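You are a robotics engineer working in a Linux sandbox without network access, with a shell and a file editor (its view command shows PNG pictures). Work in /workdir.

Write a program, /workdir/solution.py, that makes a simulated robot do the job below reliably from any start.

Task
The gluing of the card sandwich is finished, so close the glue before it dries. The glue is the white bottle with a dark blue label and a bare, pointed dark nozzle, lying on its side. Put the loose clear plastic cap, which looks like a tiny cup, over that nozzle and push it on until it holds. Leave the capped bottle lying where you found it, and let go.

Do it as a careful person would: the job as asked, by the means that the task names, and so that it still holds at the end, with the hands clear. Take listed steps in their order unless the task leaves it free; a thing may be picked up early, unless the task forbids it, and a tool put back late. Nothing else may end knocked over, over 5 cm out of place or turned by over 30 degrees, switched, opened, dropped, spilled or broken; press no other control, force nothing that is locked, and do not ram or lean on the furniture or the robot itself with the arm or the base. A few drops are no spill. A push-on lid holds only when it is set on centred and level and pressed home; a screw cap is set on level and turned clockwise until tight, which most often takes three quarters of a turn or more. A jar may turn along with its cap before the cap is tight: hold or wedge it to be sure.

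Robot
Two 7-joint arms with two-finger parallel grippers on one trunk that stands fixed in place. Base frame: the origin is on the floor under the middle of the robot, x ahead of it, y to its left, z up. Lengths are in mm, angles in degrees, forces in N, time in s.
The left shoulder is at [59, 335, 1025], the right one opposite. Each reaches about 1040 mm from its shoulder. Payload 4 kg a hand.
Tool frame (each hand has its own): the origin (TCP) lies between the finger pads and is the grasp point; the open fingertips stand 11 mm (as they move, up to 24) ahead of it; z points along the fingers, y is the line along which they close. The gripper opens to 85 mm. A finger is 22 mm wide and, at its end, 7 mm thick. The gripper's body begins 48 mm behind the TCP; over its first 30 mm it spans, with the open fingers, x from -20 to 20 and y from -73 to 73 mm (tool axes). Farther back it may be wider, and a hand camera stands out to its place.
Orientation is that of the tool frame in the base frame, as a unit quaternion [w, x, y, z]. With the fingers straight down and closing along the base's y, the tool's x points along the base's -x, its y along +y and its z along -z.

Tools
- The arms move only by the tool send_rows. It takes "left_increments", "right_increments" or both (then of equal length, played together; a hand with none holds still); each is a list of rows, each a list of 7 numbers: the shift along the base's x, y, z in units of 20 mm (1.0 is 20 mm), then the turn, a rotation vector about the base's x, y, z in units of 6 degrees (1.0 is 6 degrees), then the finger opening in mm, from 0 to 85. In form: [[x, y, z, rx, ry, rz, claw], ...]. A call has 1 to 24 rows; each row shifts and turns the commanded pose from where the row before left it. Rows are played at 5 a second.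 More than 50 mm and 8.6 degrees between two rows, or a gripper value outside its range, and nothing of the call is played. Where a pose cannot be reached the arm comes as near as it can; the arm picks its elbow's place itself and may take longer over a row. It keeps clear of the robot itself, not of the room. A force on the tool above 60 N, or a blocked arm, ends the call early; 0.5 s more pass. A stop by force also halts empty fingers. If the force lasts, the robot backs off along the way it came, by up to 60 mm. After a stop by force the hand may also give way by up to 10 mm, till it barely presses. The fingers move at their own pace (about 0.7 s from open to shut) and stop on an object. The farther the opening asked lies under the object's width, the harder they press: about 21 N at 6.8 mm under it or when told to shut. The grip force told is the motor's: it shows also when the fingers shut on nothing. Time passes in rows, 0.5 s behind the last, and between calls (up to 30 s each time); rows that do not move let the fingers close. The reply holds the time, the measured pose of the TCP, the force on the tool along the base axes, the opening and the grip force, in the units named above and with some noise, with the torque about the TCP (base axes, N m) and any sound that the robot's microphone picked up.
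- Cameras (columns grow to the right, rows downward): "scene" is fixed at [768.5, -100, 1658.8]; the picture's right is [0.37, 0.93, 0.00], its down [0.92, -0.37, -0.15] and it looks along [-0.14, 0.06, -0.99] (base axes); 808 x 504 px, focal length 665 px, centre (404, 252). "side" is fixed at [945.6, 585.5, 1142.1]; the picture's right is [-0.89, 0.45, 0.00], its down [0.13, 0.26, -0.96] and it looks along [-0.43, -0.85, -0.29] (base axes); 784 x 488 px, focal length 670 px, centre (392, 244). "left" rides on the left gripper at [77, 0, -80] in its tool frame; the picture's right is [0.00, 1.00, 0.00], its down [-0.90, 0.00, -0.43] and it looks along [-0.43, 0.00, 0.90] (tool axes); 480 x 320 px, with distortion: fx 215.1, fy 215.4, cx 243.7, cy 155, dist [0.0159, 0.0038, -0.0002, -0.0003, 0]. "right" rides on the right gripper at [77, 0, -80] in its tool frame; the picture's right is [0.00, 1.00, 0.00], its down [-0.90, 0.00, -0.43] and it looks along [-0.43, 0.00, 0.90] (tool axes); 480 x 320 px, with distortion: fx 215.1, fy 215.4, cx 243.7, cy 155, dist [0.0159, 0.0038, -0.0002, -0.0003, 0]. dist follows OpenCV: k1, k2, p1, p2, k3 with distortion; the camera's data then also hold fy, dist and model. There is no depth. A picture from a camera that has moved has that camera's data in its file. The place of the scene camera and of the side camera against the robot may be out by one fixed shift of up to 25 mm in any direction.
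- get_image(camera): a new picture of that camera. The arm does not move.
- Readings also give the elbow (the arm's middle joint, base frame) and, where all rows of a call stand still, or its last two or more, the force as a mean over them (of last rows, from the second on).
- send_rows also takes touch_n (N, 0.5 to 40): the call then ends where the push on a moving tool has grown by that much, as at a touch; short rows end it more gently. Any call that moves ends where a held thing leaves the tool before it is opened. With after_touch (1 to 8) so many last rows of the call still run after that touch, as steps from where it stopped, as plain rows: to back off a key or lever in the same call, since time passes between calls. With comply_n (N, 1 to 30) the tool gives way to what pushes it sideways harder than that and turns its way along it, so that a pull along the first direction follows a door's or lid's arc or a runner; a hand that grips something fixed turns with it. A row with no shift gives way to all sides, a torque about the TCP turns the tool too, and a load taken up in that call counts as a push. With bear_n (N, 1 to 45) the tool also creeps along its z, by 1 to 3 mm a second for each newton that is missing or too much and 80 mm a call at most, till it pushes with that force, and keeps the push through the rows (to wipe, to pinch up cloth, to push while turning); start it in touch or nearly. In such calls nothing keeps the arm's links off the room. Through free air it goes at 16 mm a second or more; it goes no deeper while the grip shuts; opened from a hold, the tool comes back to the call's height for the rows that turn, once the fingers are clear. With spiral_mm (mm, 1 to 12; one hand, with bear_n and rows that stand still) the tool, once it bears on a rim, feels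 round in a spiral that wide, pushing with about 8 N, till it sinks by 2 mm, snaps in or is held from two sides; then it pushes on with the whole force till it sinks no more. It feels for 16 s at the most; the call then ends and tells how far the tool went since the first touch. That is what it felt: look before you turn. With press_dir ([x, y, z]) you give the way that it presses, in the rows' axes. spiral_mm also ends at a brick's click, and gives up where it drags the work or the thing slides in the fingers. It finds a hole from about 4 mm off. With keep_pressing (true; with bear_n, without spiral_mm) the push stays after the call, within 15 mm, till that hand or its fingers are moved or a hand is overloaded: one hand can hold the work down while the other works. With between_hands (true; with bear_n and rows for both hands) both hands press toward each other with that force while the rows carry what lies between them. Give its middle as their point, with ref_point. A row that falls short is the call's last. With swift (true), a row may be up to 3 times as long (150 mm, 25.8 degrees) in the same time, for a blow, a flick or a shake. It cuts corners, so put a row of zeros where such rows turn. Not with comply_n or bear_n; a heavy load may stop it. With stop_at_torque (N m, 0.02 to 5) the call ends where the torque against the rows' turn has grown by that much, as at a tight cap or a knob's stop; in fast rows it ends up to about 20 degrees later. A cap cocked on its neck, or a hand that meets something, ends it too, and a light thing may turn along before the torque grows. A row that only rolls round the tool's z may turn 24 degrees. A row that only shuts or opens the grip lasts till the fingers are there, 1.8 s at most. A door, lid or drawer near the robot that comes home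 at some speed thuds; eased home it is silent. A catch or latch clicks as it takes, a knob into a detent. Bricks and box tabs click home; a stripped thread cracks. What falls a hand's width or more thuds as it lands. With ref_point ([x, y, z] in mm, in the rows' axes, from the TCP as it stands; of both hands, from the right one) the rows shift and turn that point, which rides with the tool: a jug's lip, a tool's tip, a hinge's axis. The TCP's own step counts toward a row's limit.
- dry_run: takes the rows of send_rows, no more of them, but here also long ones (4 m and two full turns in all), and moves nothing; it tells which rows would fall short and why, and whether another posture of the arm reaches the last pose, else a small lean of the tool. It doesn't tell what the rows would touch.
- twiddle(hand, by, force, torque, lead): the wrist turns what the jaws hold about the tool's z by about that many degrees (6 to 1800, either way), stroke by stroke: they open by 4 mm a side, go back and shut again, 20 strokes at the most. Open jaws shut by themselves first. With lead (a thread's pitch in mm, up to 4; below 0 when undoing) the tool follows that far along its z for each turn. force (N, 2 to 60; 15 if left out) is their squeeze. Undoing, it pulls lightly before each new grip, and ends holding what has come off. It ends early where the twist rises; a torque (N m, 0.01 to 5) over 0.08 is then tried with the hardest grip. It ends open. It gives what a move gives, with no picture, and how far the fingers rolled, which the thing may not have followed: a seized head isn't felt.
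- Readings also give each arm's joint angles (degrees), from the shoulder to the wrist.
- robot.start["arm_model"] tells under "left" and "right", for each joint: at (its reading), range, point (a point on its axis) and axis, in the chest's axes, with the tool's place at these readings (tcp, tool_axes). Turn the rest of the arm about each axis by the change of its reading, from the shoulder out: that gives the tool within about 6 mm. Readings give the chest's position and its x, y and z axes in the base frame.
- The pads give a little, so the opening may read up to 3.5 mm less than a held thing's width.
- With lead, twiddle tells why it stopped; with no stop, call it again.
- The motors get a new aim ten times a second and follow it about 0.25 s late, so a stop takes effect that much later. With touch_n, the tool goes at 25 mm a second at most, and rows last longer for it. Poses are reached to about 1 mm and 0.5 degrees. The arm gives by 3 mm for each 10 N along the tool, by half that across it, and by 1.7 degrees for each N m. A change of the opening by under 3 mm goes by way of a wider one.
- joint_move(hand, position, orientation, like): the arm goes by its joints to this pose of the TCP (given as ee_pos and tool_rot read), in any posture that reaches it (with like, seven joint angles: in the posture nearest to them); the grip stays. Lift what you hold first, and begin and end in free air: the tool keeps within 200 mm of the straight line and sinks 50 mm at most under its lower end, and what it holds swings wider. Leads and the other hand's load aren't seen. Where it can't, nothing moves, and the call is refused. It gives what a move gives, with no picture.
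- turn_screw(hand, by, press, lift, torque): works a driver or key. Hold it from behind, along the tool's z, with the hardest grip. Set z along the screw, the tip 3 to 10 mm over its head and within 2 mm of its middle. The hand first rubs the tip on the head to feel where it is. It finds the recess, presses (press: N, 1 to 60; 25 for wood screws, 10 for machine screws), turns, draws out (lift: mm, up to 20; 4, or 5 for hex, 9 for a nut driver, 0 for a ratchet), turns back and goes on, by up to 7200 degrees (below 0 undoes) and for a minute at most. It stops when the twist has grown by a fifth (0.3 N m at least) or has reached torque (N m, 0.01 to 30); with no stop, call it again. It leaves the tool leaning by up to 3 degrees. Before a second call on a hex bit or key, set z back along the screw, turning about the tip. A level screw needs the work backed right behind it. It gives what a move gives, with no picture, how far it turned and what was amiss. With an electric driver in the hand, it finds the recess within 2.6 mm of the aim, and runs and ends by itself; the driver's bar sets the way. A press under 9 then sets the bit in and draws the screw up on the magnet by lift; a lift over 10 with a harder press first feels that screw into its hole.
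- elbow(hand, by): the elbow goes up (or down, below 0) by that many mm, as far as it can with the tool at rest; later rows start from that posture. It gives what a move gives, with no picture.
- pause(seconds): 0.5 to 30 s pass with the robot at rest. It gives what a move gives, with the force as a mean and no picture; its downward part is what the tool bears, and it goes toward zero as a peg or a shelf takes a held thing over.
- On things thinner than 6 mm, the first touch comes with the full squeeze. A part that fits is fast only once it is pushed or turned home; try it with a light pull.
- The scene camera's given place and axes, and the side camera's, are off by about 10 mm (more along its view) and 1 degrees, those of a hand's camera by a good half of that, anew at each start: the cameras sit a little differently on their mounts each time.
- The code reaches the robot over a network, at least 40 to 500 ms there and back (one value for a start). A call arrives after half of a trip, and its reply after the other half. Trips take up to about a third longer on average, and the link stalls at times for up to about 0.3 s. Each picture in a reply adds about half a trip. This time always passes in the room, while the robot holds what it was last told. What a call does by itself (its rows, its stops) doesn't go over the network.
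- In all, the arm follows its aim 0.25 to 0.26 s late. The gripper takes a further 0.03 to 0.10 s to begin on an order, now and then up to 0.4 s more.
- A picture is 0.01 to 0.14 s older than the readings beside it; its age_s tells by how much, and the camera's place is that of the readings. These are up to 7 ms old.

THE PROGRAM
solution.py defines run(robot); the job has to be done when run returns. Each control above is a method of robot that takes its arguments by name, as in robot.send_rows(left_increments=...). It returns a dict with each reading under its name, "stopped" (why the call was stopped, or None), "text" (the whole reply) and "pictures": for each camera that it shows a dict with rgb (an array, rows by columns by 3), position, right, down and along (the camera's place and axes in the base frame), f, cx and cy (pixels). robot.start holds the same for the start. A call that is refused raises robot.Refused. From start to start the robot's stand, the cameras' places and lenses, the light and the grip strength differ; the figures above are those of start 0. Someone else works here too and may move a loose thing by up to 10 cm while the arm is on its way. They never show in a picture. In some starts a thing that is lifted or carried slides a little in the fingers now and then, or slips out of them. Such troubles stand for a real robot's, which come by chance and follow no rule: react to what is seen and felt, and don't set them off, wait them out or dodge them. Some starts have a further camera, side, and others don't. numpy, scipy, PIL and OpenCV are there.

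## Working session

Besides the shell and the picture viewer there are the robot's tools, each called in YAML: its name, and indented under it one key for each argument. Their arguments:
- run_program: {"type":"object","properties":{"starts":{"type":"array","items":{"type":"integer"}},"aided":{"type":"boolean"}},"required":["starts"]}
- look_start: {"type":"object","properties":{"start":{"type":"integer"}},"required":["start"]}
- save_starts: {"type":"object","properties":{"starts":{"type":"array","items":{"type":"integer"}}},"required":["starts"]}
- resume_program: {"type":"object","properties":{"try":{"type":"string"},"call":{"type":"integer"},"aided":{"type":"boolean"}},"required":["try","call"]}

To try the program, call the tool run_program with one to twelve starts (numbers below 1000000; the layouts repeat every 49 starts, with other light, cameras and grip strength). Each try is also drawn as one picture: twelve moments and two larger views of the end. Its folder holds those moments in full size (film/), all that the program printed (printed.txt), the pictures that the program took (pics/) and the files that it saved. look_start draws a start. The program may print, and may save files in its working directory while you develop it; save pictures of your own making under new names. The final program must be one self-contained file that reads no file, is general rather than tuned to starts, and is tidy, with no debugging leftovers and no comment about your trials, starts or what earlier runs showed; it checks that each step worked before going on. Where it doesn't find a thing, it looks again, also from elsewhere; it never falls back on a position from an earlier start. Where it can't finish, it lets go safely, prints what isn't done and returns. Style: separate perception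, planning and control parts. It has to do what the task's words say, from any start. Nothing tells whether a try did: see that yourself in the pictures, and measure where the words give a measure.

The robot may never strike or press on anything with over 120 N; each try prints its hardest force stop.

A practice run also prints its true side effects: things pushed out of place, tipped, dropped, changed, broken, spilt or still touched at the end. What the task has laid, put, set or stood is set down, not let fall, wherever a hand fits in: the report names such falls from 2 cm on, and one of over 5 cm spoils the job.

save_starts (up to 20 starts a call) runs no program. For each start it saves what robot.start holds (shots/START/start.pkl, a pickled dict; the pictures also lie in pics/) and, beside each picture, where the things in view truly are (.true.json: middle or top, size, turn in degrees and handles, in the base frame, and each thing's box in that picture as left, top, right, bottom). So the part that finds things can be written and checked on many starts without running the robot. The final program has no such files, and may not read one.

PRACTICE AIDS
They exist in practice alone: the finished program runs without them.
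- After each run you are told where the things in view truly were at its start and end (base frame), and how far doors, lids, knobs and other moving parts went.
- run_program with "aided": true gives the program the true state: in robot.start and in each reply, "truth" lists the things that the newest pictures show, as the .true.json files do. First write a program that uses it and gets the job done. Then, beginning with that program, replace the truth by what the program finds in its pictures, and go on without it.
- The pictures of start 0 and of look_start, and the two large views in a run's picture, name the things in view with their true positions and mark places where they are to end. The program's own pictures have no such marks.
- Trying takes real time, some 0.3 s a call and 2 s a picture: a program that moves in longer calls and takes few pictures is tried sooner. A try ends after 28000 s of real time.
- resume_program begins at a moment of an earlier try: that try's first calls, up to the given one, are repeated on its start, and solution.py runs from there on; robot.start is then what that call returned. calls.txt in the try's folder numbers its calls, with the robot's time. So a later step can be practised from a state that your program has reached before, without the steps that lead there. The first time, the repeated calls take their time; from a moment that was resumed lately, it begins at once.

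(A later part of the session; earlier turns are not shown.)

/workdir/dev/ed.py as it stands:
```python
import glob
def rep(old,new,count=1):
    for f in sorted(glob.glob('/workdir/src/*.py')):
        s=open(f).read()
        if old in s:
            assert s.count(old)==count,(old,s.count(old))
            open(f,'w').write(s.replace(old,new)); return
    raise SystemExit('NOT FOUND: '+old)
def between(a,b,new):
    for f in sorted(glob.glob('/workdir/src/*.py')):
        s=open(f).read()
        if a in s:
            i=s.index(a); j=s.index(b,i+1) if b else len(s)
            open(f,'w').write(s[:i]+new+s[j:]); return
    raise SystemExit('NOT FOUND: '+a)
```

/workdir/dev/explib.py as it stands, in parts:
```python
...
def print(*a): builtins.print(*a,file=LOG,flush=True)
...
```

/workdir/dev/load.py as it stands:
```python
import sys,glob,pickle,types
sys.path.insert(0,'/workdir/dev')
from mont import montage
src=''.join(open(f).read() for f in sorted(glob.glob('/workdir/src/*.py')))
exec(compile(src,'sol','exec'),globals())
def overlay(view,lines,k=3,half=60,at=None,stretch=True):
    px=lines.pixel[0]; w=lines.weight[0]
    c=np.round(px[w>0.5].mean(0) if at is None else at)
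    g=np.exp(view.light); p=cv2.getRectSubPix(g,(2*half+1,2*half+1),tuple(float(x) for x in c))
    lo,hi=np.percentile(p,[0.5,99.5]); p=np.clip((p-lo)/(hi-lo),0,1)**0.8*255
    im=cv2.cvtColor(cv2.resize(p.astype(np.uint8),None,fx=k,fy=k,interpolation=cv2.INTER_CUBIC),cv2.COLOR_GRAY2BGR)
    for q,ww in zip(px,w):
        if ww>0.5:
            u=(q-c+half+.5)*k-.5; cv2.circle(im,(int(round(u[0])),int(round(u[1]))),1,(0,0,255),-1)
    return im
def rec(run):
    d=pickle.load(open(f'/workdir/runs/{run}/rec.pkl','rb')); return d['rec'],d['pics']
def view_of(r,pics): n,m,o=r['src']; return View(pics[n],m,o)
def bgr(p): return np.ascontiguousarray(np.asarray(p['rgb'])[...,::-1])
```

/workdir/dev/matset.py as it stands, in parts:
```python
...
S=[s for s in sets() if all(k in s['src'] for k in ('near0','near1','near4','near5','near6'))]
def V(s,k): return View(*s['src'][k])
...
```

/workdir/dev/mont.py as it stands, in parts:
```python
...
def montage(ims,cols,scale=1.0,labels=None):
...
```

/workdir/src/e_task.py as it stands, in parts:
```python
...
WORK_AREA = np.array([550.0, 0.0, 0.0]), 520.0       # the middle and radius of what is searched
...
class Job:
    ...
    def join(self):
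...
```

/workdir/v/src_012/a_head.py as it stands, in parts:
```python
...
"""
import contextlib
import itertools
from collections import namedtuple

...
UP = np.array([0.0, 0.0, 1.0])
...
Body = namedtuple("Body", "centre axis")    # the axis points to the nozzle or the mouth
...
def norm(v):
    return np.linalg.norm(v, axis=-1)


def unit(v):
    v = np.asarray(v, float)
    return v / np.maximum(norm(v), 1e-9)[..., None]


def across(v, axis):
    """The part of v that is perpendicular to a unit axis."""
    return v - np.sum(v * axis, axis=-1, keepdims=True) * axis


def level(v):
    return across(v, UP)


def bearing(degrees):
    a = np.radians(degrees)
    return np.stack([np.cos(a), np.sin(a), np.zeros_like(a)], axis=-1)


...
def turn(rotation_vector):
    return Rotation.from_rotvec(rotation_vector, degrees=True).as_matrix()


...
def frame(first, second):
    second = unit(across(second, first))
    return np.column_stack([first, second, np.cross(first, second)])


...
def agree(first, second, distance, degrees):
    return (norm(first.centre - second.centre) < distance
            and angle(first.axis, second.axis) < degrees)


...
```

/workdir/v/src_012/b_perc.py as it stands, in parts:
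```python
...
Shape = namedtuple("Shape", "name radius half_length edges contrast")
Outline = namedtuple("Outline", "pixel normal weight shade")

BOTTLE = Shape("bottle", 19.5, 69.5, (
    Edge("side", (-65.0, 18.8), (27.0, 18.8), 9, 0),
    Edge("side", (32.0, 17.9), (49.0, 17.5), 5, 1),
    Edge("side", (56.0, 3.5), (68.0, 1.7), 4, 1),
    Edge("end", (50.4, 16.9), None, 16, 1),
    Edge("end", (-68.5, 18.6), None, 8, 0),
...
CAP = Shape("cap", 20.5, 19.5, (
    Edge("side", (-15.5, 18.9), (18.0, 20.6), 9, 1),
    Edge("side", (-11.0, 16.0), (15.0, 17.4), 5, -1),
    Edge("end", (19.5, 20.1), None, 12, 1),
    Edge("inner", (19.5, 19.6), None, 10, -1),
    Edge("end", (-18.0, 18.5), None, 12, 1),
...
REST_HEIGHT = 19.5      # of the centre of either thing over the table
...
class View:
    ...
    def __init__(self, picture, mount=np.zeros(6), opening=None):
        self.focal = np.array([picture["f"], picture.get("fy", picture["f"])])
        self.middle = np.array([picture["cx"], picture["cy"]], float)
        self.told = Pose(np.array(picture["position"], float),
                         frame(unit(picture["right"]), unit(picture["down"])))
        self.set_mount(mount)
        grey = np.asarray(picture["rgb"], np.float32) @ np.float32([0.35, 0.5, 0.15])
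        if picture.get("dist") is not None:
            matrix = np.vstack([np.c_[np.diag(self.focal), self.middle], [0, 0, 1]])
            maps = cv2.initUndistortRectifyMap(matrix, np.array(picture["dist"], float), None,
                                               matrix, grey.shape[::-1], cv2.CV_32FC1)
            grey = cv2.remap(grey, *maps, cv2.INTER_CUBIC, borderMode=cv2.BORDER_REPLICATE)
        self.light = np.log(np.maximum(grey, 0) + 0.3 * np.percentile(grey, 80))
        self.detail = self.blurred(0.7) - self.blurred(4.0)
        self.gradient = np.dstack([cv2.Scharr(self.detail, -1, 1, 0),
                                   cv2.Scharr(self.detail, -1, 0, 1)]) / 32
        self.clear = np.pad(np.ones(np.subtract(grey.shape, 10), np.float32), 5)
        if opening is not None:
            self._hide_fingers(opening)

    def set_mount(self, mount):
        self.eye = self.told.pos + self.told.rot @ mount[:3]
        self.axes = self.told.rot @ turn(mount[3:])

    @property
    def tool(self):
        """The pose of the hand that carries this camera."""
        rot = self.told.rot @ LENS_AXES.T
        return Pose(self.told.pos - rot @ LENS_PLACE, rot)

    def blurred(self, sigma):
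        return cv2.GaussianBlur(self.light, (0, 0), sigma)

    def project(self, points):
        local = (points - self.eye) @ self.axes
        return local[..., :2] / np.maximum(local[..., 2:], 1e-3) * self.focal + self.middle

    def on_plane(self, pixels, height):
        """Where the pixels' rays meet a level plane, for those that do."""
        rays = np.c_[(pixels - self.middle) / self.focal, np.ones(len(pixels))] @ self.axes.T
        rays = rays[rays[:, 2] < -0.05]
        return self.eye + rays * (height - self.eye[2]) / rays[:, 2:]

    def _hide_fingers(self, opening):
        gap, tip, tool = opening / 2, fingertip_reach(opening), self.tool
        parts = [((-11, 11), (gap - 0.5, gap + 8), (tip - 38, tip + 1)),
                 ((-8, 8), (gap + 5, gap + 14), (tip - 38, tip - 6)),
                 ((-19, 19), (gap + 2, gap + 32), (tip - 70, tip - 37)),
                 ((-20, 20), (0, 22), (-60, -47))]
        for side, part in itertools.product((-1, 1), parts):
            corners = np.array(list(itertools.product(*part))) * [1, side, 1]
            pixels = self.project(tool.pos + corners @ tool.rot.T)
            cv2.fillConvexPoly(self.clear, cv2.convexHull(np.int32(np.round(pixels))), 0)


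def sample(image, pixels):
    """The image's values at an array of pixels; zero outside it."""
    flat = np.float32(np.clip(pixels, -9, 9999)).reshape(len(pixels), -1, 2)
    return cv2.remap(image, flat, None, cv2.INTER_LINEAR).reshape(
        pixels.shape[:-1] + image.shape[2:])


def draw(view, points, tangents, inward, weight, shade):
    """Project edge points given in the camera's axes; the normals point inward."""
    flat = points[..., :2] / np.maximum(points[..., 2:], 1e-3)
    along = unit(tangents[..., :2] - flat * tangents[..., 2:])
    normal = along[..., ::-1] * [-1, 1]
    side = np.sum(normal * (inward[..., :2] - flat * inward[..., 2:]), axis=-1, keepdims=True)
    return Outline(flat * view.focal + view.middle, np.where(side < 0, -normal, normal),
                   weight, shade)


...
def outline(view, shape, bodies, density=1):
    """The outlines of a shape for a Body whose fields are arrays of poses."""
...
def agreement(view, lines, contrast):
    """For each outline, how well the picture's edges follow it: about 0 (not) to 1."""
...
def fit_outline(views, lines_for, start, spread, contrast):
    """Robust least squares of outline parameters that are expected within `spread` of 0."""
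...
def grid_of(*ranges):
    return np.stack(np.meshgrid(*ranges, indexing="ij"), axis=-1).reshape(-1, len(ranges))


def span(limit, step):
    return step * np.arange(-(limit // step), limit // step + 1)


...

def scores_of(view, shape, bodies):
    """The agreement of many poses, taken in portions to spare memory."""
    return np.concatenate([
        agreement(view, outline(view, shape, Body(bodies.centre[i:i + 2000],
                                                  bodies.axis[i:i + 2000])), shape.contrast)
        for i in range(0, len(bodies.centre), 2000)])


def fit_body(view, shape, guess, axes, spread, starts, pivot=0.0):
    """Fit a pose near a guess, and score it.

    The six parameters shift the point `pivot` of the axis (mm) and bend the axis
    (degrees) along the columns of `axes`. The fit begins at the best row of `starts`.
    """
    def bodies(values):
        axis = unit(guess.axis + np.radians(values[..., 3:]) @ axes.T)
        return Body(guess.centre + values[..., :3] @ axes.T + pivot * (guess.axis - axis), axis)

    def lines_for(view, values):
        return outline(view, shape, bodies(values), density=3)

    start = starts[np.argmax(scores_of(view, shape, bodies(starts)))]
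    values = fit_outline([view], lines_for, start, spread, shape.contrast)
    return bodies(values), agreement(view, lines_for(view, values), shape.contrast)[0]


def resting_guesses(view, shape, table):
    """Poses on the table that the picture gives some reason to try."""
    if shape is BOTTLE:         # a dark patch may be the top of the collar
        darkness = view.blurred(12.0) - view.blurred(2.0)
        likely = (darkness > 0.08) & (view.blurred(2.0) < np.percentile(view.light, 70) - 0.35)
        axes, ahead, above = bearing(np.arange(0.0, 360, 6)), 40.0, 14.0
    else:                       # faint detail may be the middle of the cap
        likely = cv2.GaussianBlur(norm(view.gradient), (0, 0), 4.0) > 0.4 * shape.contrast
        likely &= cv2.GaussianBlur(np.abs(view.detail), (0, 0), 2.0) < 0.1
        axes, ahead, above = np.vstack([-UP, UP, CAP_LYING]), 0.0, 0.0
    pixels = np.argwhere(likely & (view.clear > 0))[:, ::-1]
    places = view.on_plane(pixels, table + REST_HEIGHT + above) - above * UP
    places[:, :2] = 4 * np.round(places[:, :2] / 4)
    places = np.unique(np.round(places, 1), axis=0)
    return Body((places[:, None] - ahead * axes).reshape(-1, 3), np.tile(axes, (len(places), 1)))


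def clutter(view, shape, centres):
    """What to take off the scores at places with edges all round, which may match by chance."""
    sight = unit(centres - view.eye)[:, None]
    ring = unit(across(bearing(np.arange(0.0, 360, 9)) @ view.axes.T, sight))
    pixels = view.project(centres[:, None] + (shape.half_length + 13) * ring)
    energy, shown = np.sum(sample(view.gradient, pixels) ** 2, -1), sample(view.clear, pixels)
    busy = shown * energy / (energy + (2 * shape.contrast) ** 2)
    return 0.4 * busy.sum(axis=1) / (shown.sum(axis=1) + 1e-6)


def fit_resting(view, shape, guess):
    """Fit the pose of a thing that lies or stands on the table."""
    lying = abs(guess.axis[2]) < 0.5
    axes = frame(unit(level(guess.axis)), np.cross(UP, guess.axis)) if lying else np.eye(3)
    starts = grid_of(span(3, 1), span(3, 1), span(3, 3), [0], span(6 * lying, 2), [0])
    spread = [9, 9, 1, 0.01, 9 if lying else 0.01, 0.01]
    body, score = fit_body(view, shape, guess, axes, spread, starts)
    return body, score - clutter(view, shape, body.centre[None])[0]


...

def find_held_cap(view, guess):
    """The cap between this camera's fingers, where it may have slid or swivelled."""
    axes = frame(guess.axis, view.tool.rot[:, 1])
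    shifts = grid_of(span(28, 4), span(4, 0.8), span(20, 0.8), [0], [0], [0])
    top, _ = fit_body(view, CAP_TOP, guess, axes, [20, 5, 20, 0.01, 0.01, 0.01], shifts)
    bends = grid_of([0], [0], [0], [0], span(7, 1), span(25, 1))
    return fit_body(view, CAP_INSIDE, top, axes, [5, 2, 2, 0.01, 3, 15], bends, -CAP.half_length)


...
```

View /workdir/v/m.png

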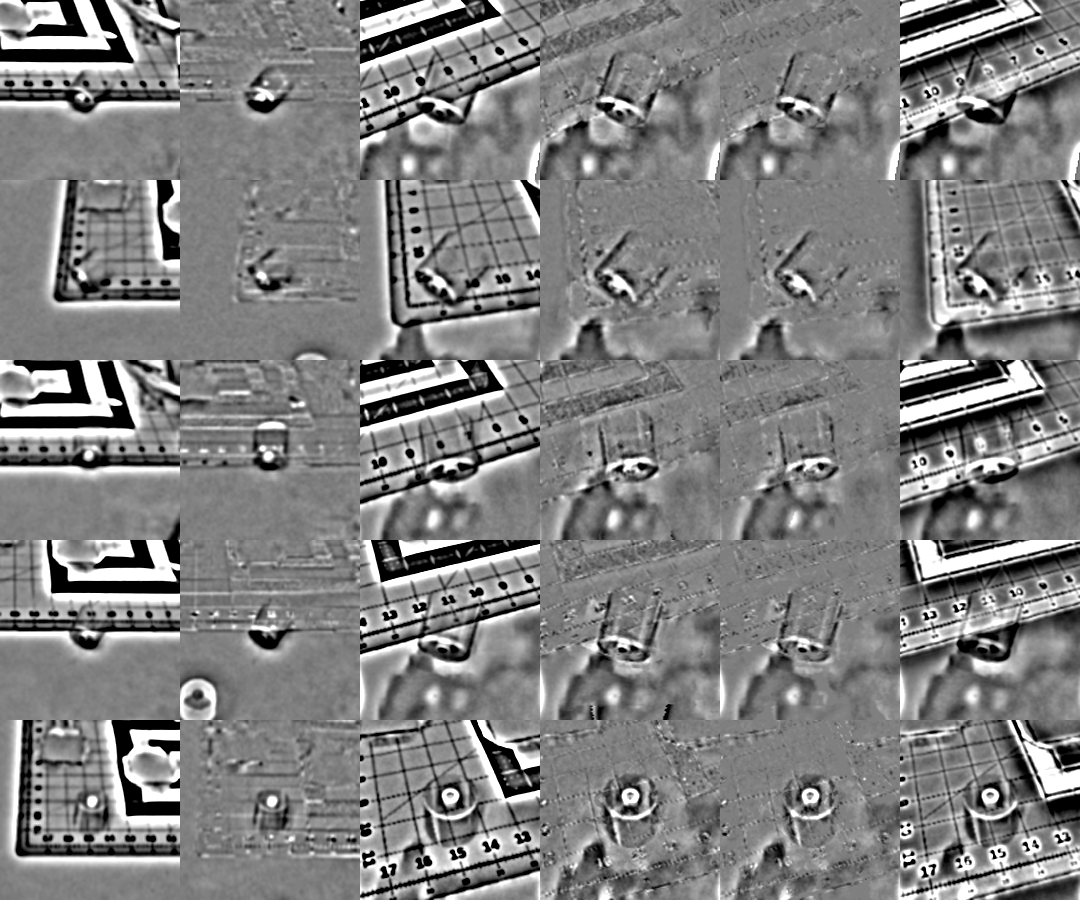

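```bash
cd /workdir && PYTHONPATH=dev python - <<'E'
from ed import *
rep('import contextlib\n','import contextlib\nimport copy\n')
rep('''        self.detail = self.blurred(0.7) - self.blurred(4.0)
        self.gradient = np.dstack([cv2.Scharr(self.detail, -1, 1, 0),
                                   cv2.Scharr(self.detail, -1, 0, 1)]) / 32
''','''        self.set_detail(self.blurred(0.7) - self.blurred(4.0))
''')
rep('''        self.set_mount(mount)
''','''        self.eye = self.told.pos + self.told.rot @ mount[:3]
        self.axes = self.told.rot @ turn(mount[3:])
''')
between('''    def set_mount(''','''    @property
    def tool(''','''    def set_detail(self, detail):
        self.detail = np.float32(detail)
        self.gradient = np.dstack([cv2.Scharr(self.detail, -1, 1, 0),
                                   cv2.Scharr(self.detail, -1, 0, 1)]) / 32

''')
between('''    def on_plane(''','''    def _hide_fingers(''','''    def on_plane(self, pixels, height):
        """Where the pixels' rays meet a level plane; far off for those that do not."""
        rays = (pixels - self.middle) / self.focal @ self.axes.T[:2] + self.axes[:, 2]
        return self.eye + rays * (height - self.eye[2]) / np.minimum(rays[..., 2:], -0.05)

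''')
rep('''def draw(view, points''','''def table_from(other, view, table):
    """The detail of the table top in another view, laid over this one; masked where hidden."""
    pixels = np.dstack(np.meshgrid(*map(np.arange, view.clear.shape[::-1])))
    source = np.float32(other.project(view.on_plane(pixels, table)))
    for _ in range(2):
        gain = 500 * view.clear * sample(other.clear, source)
        flow = cv2.calcOpticalFlowFarneback(gain * view.detail, gain * sample(other.detail, source),
                                            None, 0.5, 1, 51, 3, 5, 1.1, 0)
        source = sample(source, pixels + flow)
    return np.ma.array(cv2.remap(other.detail, source, None, cv2.INTER_CUBIC),
                       mask=sample(other.clear, source) < 1)


def unpatterned(view, others, table):
    """A view without the flat patterns that other views show too, and that hide clear plastic."""
    pattern = np.ma.median(np.ma.stack([table_from(other, view, table) for other in others]), 0)
    plain = copy.copy(view)
    plain.set_detail(view.detail - pattern.filled(0))
    plain.clear = view.clear * ~np.ma.getmaskarray(pattern)
    return plain


def draw(view, points''')
between('''def scores_of(''','''def resting_guesses(''','''def scores_of(views, shape, bodies, density=1):
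    """The mean agreement of many poses, taken in portions to spare memory."""
    portions = [Body(bodies.centre[i:i + 2000], bodies.axis[i:i + 2000])
                for i in range(0, len(bodies.centre), 2000)]
    return np.concatenate([
        np.mean([agreement(view, outline(view, shape, portion, density), shape.contrast)
                 for view in views], axis=0) for portion in portions])


def fit_body(views, shape, guess, axes, spread, starts, pivot=0.0):
    """Fit a pose near a guess, and score it.

    The six parameters shift the point `pivot` of the axis (mm) and bend the axis
    (degrees) along the columns of `axes`. The fit begins at the best row of `starts`.
    """
    def bodies(values):
        axis = unit(guess.axis + np.radians(values[..., 3:]) @ axes.T)
        return Body(guess.centre + values[..., :3] @ axes.T + pivot * (guess.axis - axis), axis)

    def lines_for(view, values):
        return outline(view, shape, bodies(values), density=3)

    start = starts[np.argmax(scores_of(views, shape, bodies(starts)))]
    values = fit_outline(views, lines_for, start, spread, shape.contrast)
    return Sighting(bodies(values), scores_of(views, shape, bodies(values[None]), density=3)[0])


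''')
rep('''Outline = namedtuple("Outline", "pixel normal weight shade")
''','''Outline = namedtuple("Outline", "pixel normal weight shade")
Sighting = namedtuple("Sighting", "body score")
''')
between('''def fit_resting(''','''def find_held_cap(''','''def fit_resting(views, shape, guess):
    """Fit the pose of a thing that lies or stands on the table."""
    lying = abs(guess.axis[2]) < 0.5
    axes = frame(unit(level(guess.axis)), np.cross(UP, guess.axis)) if lying else np.eye(3)
    starts = grid_of(span(3, 1), span(3, 1), span(3, 3), [0], span(6 * lying, 2), [0])
    spread = [9, 9, 1, 0.01, 9 if lying else 0.01, 0.01]
    body, score = fit_body(views, shape, guess, axes, spread, starts)
    return Sighting(body, score - clutter(views, shape, body.centre[None])[0])


def find_resting(views, shape, table, around, radius):
    """Sightings of a thing on the table near a place, in all of some views; the best first."""
    guesses = resting_guesses(views[0], shape, table)
    near = norm(level(guesses.centre - around)) < radius
    if not near.any():
        return []
    centres, axes = guesses.centre[near], guesses.axis[near]
    places, which = np.unique(centres, axis=0, return_inverse=True)
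    scores = scores_of(views, shape, Body(centres, axes))
    if shape is not BOTTLE:
        scores -= clutter(views, shape, places)[which.ravel()]
    found = []
    for _ in range(14):
        best = np.argmax(scores)
        found.append(fit_resting(views, shape, Body(centres[best], axes[best])))
        scores[(norm(centres - centres[best]) < 10) & (axes @ axes[best] > 0.6)] = -1
    return sorted(found, key=lambda sighting: -sighting.score)


''')
between('''def clutter(''','''def fit_resting(''','''def clutter(views, shape, centres):
    """What to take off the scores at places with edges all round, which may match by chance."""
    busy, shown = 0, 1e-6
    for view in views:
        sight = unit(centres - view.eye)[:, None]
        ring = unit(across(bearing(np.arange(0.0, 360, 9)) @ view.axes.T, sight))
        pixels = view.project(centres[:, None] + (shape.half_length + 13) * ring)
        energy, clear = np.sum(sample(view.gradient, pixels) ** 2, -1), sample(view.clear, pixels)
        busy += np.sum(clear * energy / (energy + (2 * shape.contrast) ** 2), axis=1)
        shown += np.sum(clear, axis=1)
    return 0.4 * busy / shown


''')
import re
s=open('src/b_perc.py').read().replace('fit_body(view,','fit_body([view],'); open('src/b_perc.py','w').write(s)
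E
cat > dev/t_mat3.py <<'E'
from matset import *
import multiprocessing as mp, time
NOP=CAP._replace(edges=tuple(e._replace(shade=0) for e in CAP.edges))
HALF=CAP._replace(edges=tuple(e if e.kind=='side' else e._replace(shade=0) for e in CAP.edges))
SH={'pol':CAP,'nop':NOP,'half':HALF}
def judge(F,b):
    ok=lambda f: agree(f.body,b,8,30); near=lambda f: norm(f.body.centre-b.centre)<28
    m=lambda L: max([f.score for f in L],default=0)
    e=[norm(level(f.body.centre-b.centre)) for f in F if ok(f)]
    return m(filter(ok,F)),m([f for f in F if near(f) and not ok(f)]),m([f for f in F if not near(f)]),e[0] if e else np.nan
def one(i):
    s=S[i]; b=s['body']; out={}
    f=unpatterned(V(s,'far0'),[V(s,'ref')],s['table'])
    N=[V(s,k) for k in ('near0','near1','near4','near5')]
    U=[unpatterned(v,[o for o in N if o is not v],s['table']) for v in N]
    for n,sh in SH.items():
        out['far',n]=judge(find_resting([f],sh,s['table'],b.centre,200),b)
        out['near',n]=judge(find_resting(U,sh,s['table'],b.centre,50),b)
    return out
with mp.Pool(2) as p: R=p.map(one,range(len(S)),1)
for k in sorted(R[0]):
    G,O,F,E=np.array([r[k] for r in R]).T; p=lambda x,q:np.nanpercentile(x,q).round(2)
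    print(k,'true',p(np.maximum(G,O),[0,10,50]),'false',p(F,[50,90,100]),'lost',np.sum(np.maximum(G,O)<F),'turned',np.sum(G<O),'margin',p(G-O,[0,10,50]),'err',p(E,[50,100]))
E
export OMP_NUM_THREADS=1 OPENBLAS_NUM_THREADS=1; time python dev/t_mat3.py
```

```text
('far', 'half') true [0.   0.   0.19] false [0.47 0.5  0.53] lost 22 turned 4 margin [-0.22 -0.1   0.  ] err [2.72 7.5 ]
('far', 'nop') true [0.   0.   0.25] false [0.72 0.74 0.75] lost 23 turned 9 margin [-0.29 -0.27  0.  ] err [2.95 7.47]
('far', 'pol') true [0.   0.   0.19] false [0.24 0.29 0.3 ] lost 17 turned 8 margin [-0.23 -0.16  0.  ] err [2.67 6.97]
('near', 'half') true [0.12 0.15 0.27] false [0.01 0.08 0.09] lost 0 turned 0 margin [0.05 0.08 0.14] err [1.92 3.4 ]
('near', 'nop') true [0.23 0.25 0.3 ] false [0.06 0.11 0.12] lost 0 turned 0 margin [0.07 0.09 0.13] err [1.39 3.09]
('near', 'pol') true [0.   0.04 0.18] false [-0.05 -0.01  0.  ] lost 0 turned 1 margin [-0.    0.02  0.13] err [1.79 3.33]
real	7m21.362s
user	13m42.353s
sys	0m5.725s
```

```bash
cd /workdir && cat > dev/t_mat4.py <<'E'
from matset import *
def changes(view,earlier,table,k=0.2,c=0.01,sg=3.0):
    plain=unpatterned(view,[earlier],table)
    size=lambda im: np.sqrt(cv2.GaussianBlur(np.float32(im)**2,(0,0),sg))
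    new=size(cv2.GaussianBlur(plain.detail,(0,0),1.0)*plain.clear)/(k*size(view.detail-plain.detail)+c)
    new*= size(plain.detail)<0.12
    px=np.argwhere((new==cv2.dilate(new,np.ones((21,21))))&(new>0.3))
    P=view.on_plane(px[:,::-1],table+REST_HEIGHT); sc=new[tuple(px.T)]
    keep=norm(level(P-WORK_AREA[0]))<WORK_AREA[1]; o=np.argsort(-sc[keep])
    return P[keep][o],sc[keep][o],new
VV=[(V(s,'far0'),V(s,'ref')) for s in S]
R,Pc=rec('014_start16'); r0=[r for r in R if r['fn']=='find_resting']
for n in (49,103):
    r=[r for r in r0 if r['src'][0]==n][0]; VV.append((view_of(r,Pc),view_of(r0[0],Pc))); S.append(dict(table=r0[0]['args'][1],body=Body(np.array(r['truth']['cap']['centre']),UP)))
for k,c in ((0.1,.01),(0.2,.01),(0.4,.01),(0.2,.02)):
    out=[]
    for s,(v,e) in zip(S,VV):
        P,sc,new=changes(v,e,s['table'],k,c); d=norm(P-s['body'].centre); j=np.argmax(d<40) if (d<40).any() else -1
        out.append(f'{j}:{sc[j]:.1f}/{sc[d>=40].max(initial=0):.1f}')
    print(k,c,' '.join(out))
ims=[]
for i in (0,9,len(S)-1):
    v,e=VV[i]; ims+=[cv2.cvtColor(np.uint8(np.clip(x,0,255)),cv2.COLOR_GRAY2BGR) for x in (np.exp(e.light)*.8,np.exp(v.light)*.8,changes(v,e,S[i]['table'])[2]*150)]
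cv2.imwrite('/workdir/v/m.png',montage(ims,3,0.75,['']*9))
E
python dev/t_mat4.py
```

```text
0.1 0.01 0:6.2/3.8 0:4.6/3.7 0:6.4/3.8 0:3.9/3.8 0:4.0/3.8 0:4.7/3.6 0:4.4/3.5 0:5.9/3.5 0:4.1/3.9 0:5.4/3.1 0:3.8/3.8 0:4.4/3.1 0:4.2/3.6 0:4.9/3.5 1:3.5/3.6 0:5.8/4.2 0:4.7/4.1 0:4.9/4.1 0:6.6/4.8 1:4.3/4.4 0:4.4/4.2 8:4.1/9.9 11:3.6/10.1 3:5.2/10.4 3:5.5/10.1 8:6.3/10.7 7:8.7/10.9
0.2 0.01 0:4.6/2.7 0:3.0/2.6 0:5.0/2.7 0:2.9/2.7 0:3.3/3.1 0:3.6/2.7 0:3.5/2.6 0:4.6/2.6 0:3.1/3.0 0:3.6/2.4 0:3.1/2.9 0:3.4/2.3 0:3.2/2.6 0:4.5/2.5 0:2.7/2.5 0:4.3/2.9 0:4.2/2.8 0:3.3/2.8 0:5.8/3.4 1:2.7/3.1 0:3.3/3.0 5:3.0/9.3 7:2.7/9.7 4:3.5/9.8 3:5.0/9.7 7:5.8/10.4 6:7.9/10.6
0.4 0.01 0:3.2/1.7 5:1.3/1.7 0:3.7/1.7 0:2.0/1.7 0:2.5/2.2 0:2.5/1.9 0:2.5/1.9 0:3.3/1.9 2:2.0/2.2 0:2.3/1.7 0:2.4/2.0 0:2.4/1.5 0:2.2/1.6 0:3.8/1.7 0:1.9/1.6 0:2.8/1.8 0:3.6/2.1 0:2.0/1.7 0:4.9/2.3 3:1.7/2.0 0:2.2/1.9 5:1.9/8.6 4:1.8/8.9 4:2.1/8.8 3:4.3/9.0 6:5.1/9.9 6:6.6/10.0
0.2 0.02 0:3.1/1.9 0:2.3/1.9 0:3.2/1.9 0:2.0/1.9 0:2.0/1.9 0:2.3/1.8 0:2.2/1.8 0:2.9/1.7 0:2.1/2.0 0:2.7/1.6 0:1.9/1.9 0:2.2/1.5 0:2.1/1.8 0:2.5/1.8 1:1.8/1.8 0:2.9/2.1 0:2.3/2.0 0:2.5/2.0 0:3.3/2.4 1:2.1/2.2 0:2.2/2.1 8:2.1/4.9 11:1.8/5.1 3:2.6/5.2 3:2.8/5.0 8:3.2/5.4 7:4.3/5.4
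```

View /workdir/v/m.png

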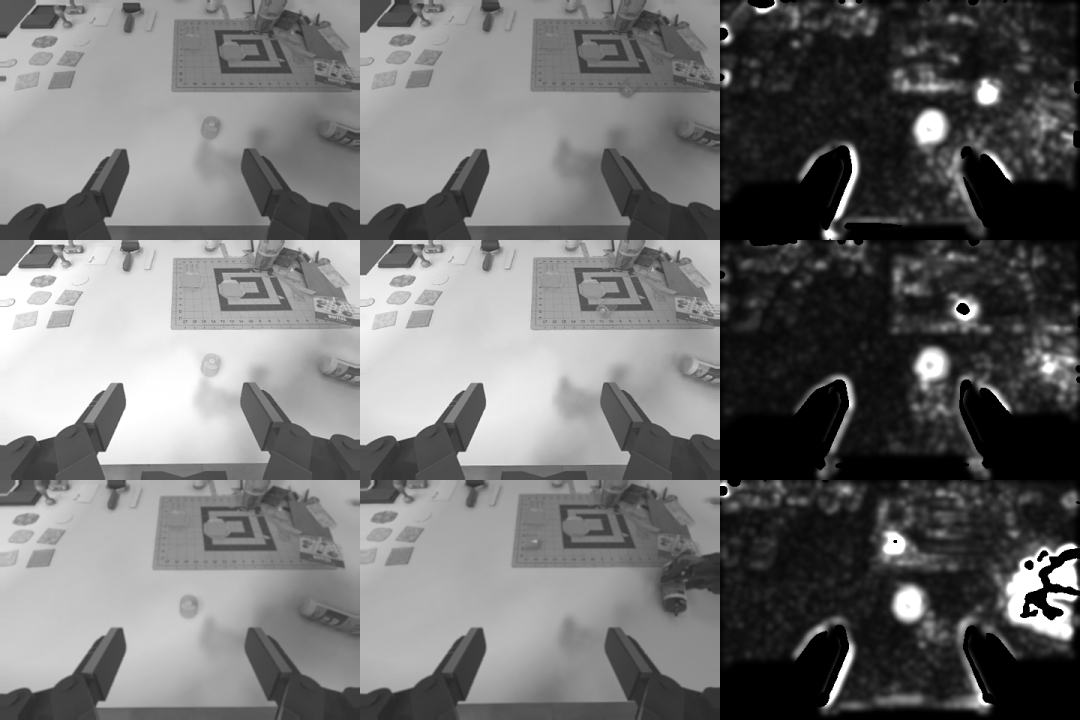

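```bash
cd /workdir && PYTHONPATH=dev python - <<'E'
from ed import *
rep('''def find_held_cap(''','''def find_changes(view, earlier, table):
    """Sightings of small things that lie where an earlier view from the same pose had none."""
    def size(detail):
        return np.sqrt(cv2.GaussianBlur(cv2.GaussianBlur(detail, (0, 0), 1.0) ** 2, (0, 0), 3.0))

    new = unpatterned(view, [earlier], table)
    change = (np.minimum(size(new.detail * new.clear), size(view.detail))
              / (0.2 * size(view.detail - new.detail) + 0.01))
    ring = cv2.circle(np.zeros((53, 53), np.float32), (26, 26), 24, 1, 4)
    lone = (change - 3 * cv2.filter2D(change, -1, ring / ring.sum())) * cv2.erode(
        new.clear, np.ones((21, 21)))
    peaks = np.argwhere((lone == cv2.dilate(lone, np.ones((31, 31)))) & (lone > 0.8))
    places = view.on_plane(peaks[:, ::-1], table + REST_HEIGHT)
    return [Sighting(Body(place, UP), score) for place, score in zip(places, lone[tuple(peaks.T)])]


def find_held_cap(''')
E
cat > dev/t_mat4.py <<'E'
from matset import *
VV=[(V(s,'far0'),V(s,'ref')) for s in S]
R,Pc=rec('014_start16'); r0=[r for r in R if r['fn']=='find_resting']
for n in (49,103):
    r=[r for r in r0 if r['src'][0]==n][0]; VV.append((view_of(r,Pc),view_of(r0[0],Pc))); S.append(dict(table=r0[0]['args'][1],body=Body(np.array(r['truth']['cap']['centre']),UP)))
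out=[]
for s,(v,e) in zip(S,VV):
    F=sorted([f for f in find_changes(v,e,s['table']) if norm(level(f.body.centre-WORK_AREA[0]))<WORK_AREA[1]],key=lambda f:-f.score)
    out.append(' '.join(f"{f.score:.1f}"+(f'*{norm(f.body.centre-s["body"].centre):.0f}' if norm(f.body.centre-s['body'].centre)<45 else '') for f in F))
print(' | '.join(out))
E
python dev/t_mat4.py
```

```text
1.8*23 1.0 | 1.3 1.2*5 | 2.6*28 1.0 | 1.8*19 1.0 | 2.0*20 | 2.6*19 | 2.5*22 | 2.5*12 | 1.8*14 | 0.9 | 1.8*15 | 1.6*16 | 2.2*9 | 3.2*22 | 1.7*9 | 1.9*15 | 2.7*10 |  | 4.1*29 1.3 | 1.3 1.0*24 | 1.1*28 | 7.6 2.4*13 | 7.7 1.5*19 1.1 | 8.1 0.8 | 8.4 3.7*15 0.9 | 4.3*20 4.0 2.2 | 7.0*16 5.4 2.1
```

```bash
cd /workdir && for v in "2 0.2 0.7" "2 0.1 1.0" "2.5 0.1 0.8"; do set -- $v; sed -i -E "s/change - [0-9.]+ \* cv2.filter2D/change - $1 * cv2.filter2D/; s/\/ \([0-9.]+ \* size\(view.detail - new/\/ ($2 * size(view.detail - new/; s/\(lone > [0-9.]+\)/(lone > $3)/" src/b_perc.py; echo $v; python dev/t_mat4.py; done
```

```text
2 0.2 0.7
2.2*23 1.2 0.9 | 1.6 1.5*5 0.7 | 3.1*28 1.2 0.8 0.8 | 2.2*19 1.2 | 2.5*20 0.8 | 3.0*19 | 3.0*22 0.8 | 3.1*12 0.7 | 2.4*29 0.9 0.8 0.8 | 1.3*23 1.1 1.1 | 2.3*15 1.1 1.0 | 2.4*16 1.0 | 2.6*9 0.9 | 3.6*22 0.8 0.7 | 2.1*9 | 2.2*15 | 3.1*10 1.2 | 1.3*23 0.9 | 4.6*29 2.0 0.8 0.7 | 2.1 1.6*24 | 1.7*29 1.5 0.8 | 11.8 2.8*13 2.0 1.0 0.8 | 12.1 2.0 2.0*19 1.4 1.0 0.8 | 12.5 1.7 1.4*13 1.2 | 12.7 4.3*15 1.8 1.2 0.7 | 5.9 5.8 5.5 4.7*20 3.1 1.5 1.0 | 7.6*16 7.1 6.5 5.7 2.2 1.1
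2 0.1 1.0
3.0*23 1.4 1.2 | 2.5*7 1.9 | 3.8*26 1.4 1.1 1.0 | 3.7*22 1.4 1.0 | 2.7*20 | 3.6*19 1.1 | 3.6*25 1.5 | 4.0*12 1.0 | 2.9*29 1.2 1.1 | 2.3*23 1.5 1.3 | 2.6*15 1.5 1.2 | 3.0*14 1.2 | 3.2*9 | 3.8*22 1.0 | 2.5*9 | 3.0*15 | 3.3*9 1.4 | 2.5*23 1.1 | 5.1*27 2.9 1.0 | 2.9 2.8*24 | 2.1 2.0*28 1.3 | 10.6 3.9 3.6*13 1.4 | 10.9 4.0 2.4*19 1.6 1.3 1.0 | 11.3 3.5 2.5*13 1.4 | 11.5 4.4*15 3.6 1.4 1.0 | 7.4 6.1 5.4 5.0*18 3.2 2.5 | 8.6 8.2*16 6.8 5.6 3.4 2.7
2.5 0.1 0.8
2.8*23 1.3 0.9 | 2.3*5 1.7 | 3.6*26 1.3 0.8 | 3.3*22 1.3 | 2.4*17 | 3.3*19 | 3.3*25 1.1 | 3.6*12 | 2.5*14 1.0 | 1.8*23 1.2 1.1 | 2.3*15 1.0 1.0 | 2.5*14 1.1 | 2.9*9 | 3.6*22 0.8 | 2.2*9 | 2.8*15 | 3.0*9 1.0 | 2.1*23 | 4.8*27 2.4 | 2.4*24 2.4 | 1.6*28 1.5 | 8.1 3.3*13 2.0 1.0 | 8.2 2.0*19 2.0 1.4 0.9 | 8.6 2.1*13 1.4 1.2 | 8.9 4.0*15 1.6 1.2 | 6.2 4.8*18 3.6 3.3 | 7.9*16 7.5 3.7 3.7 1.4
```

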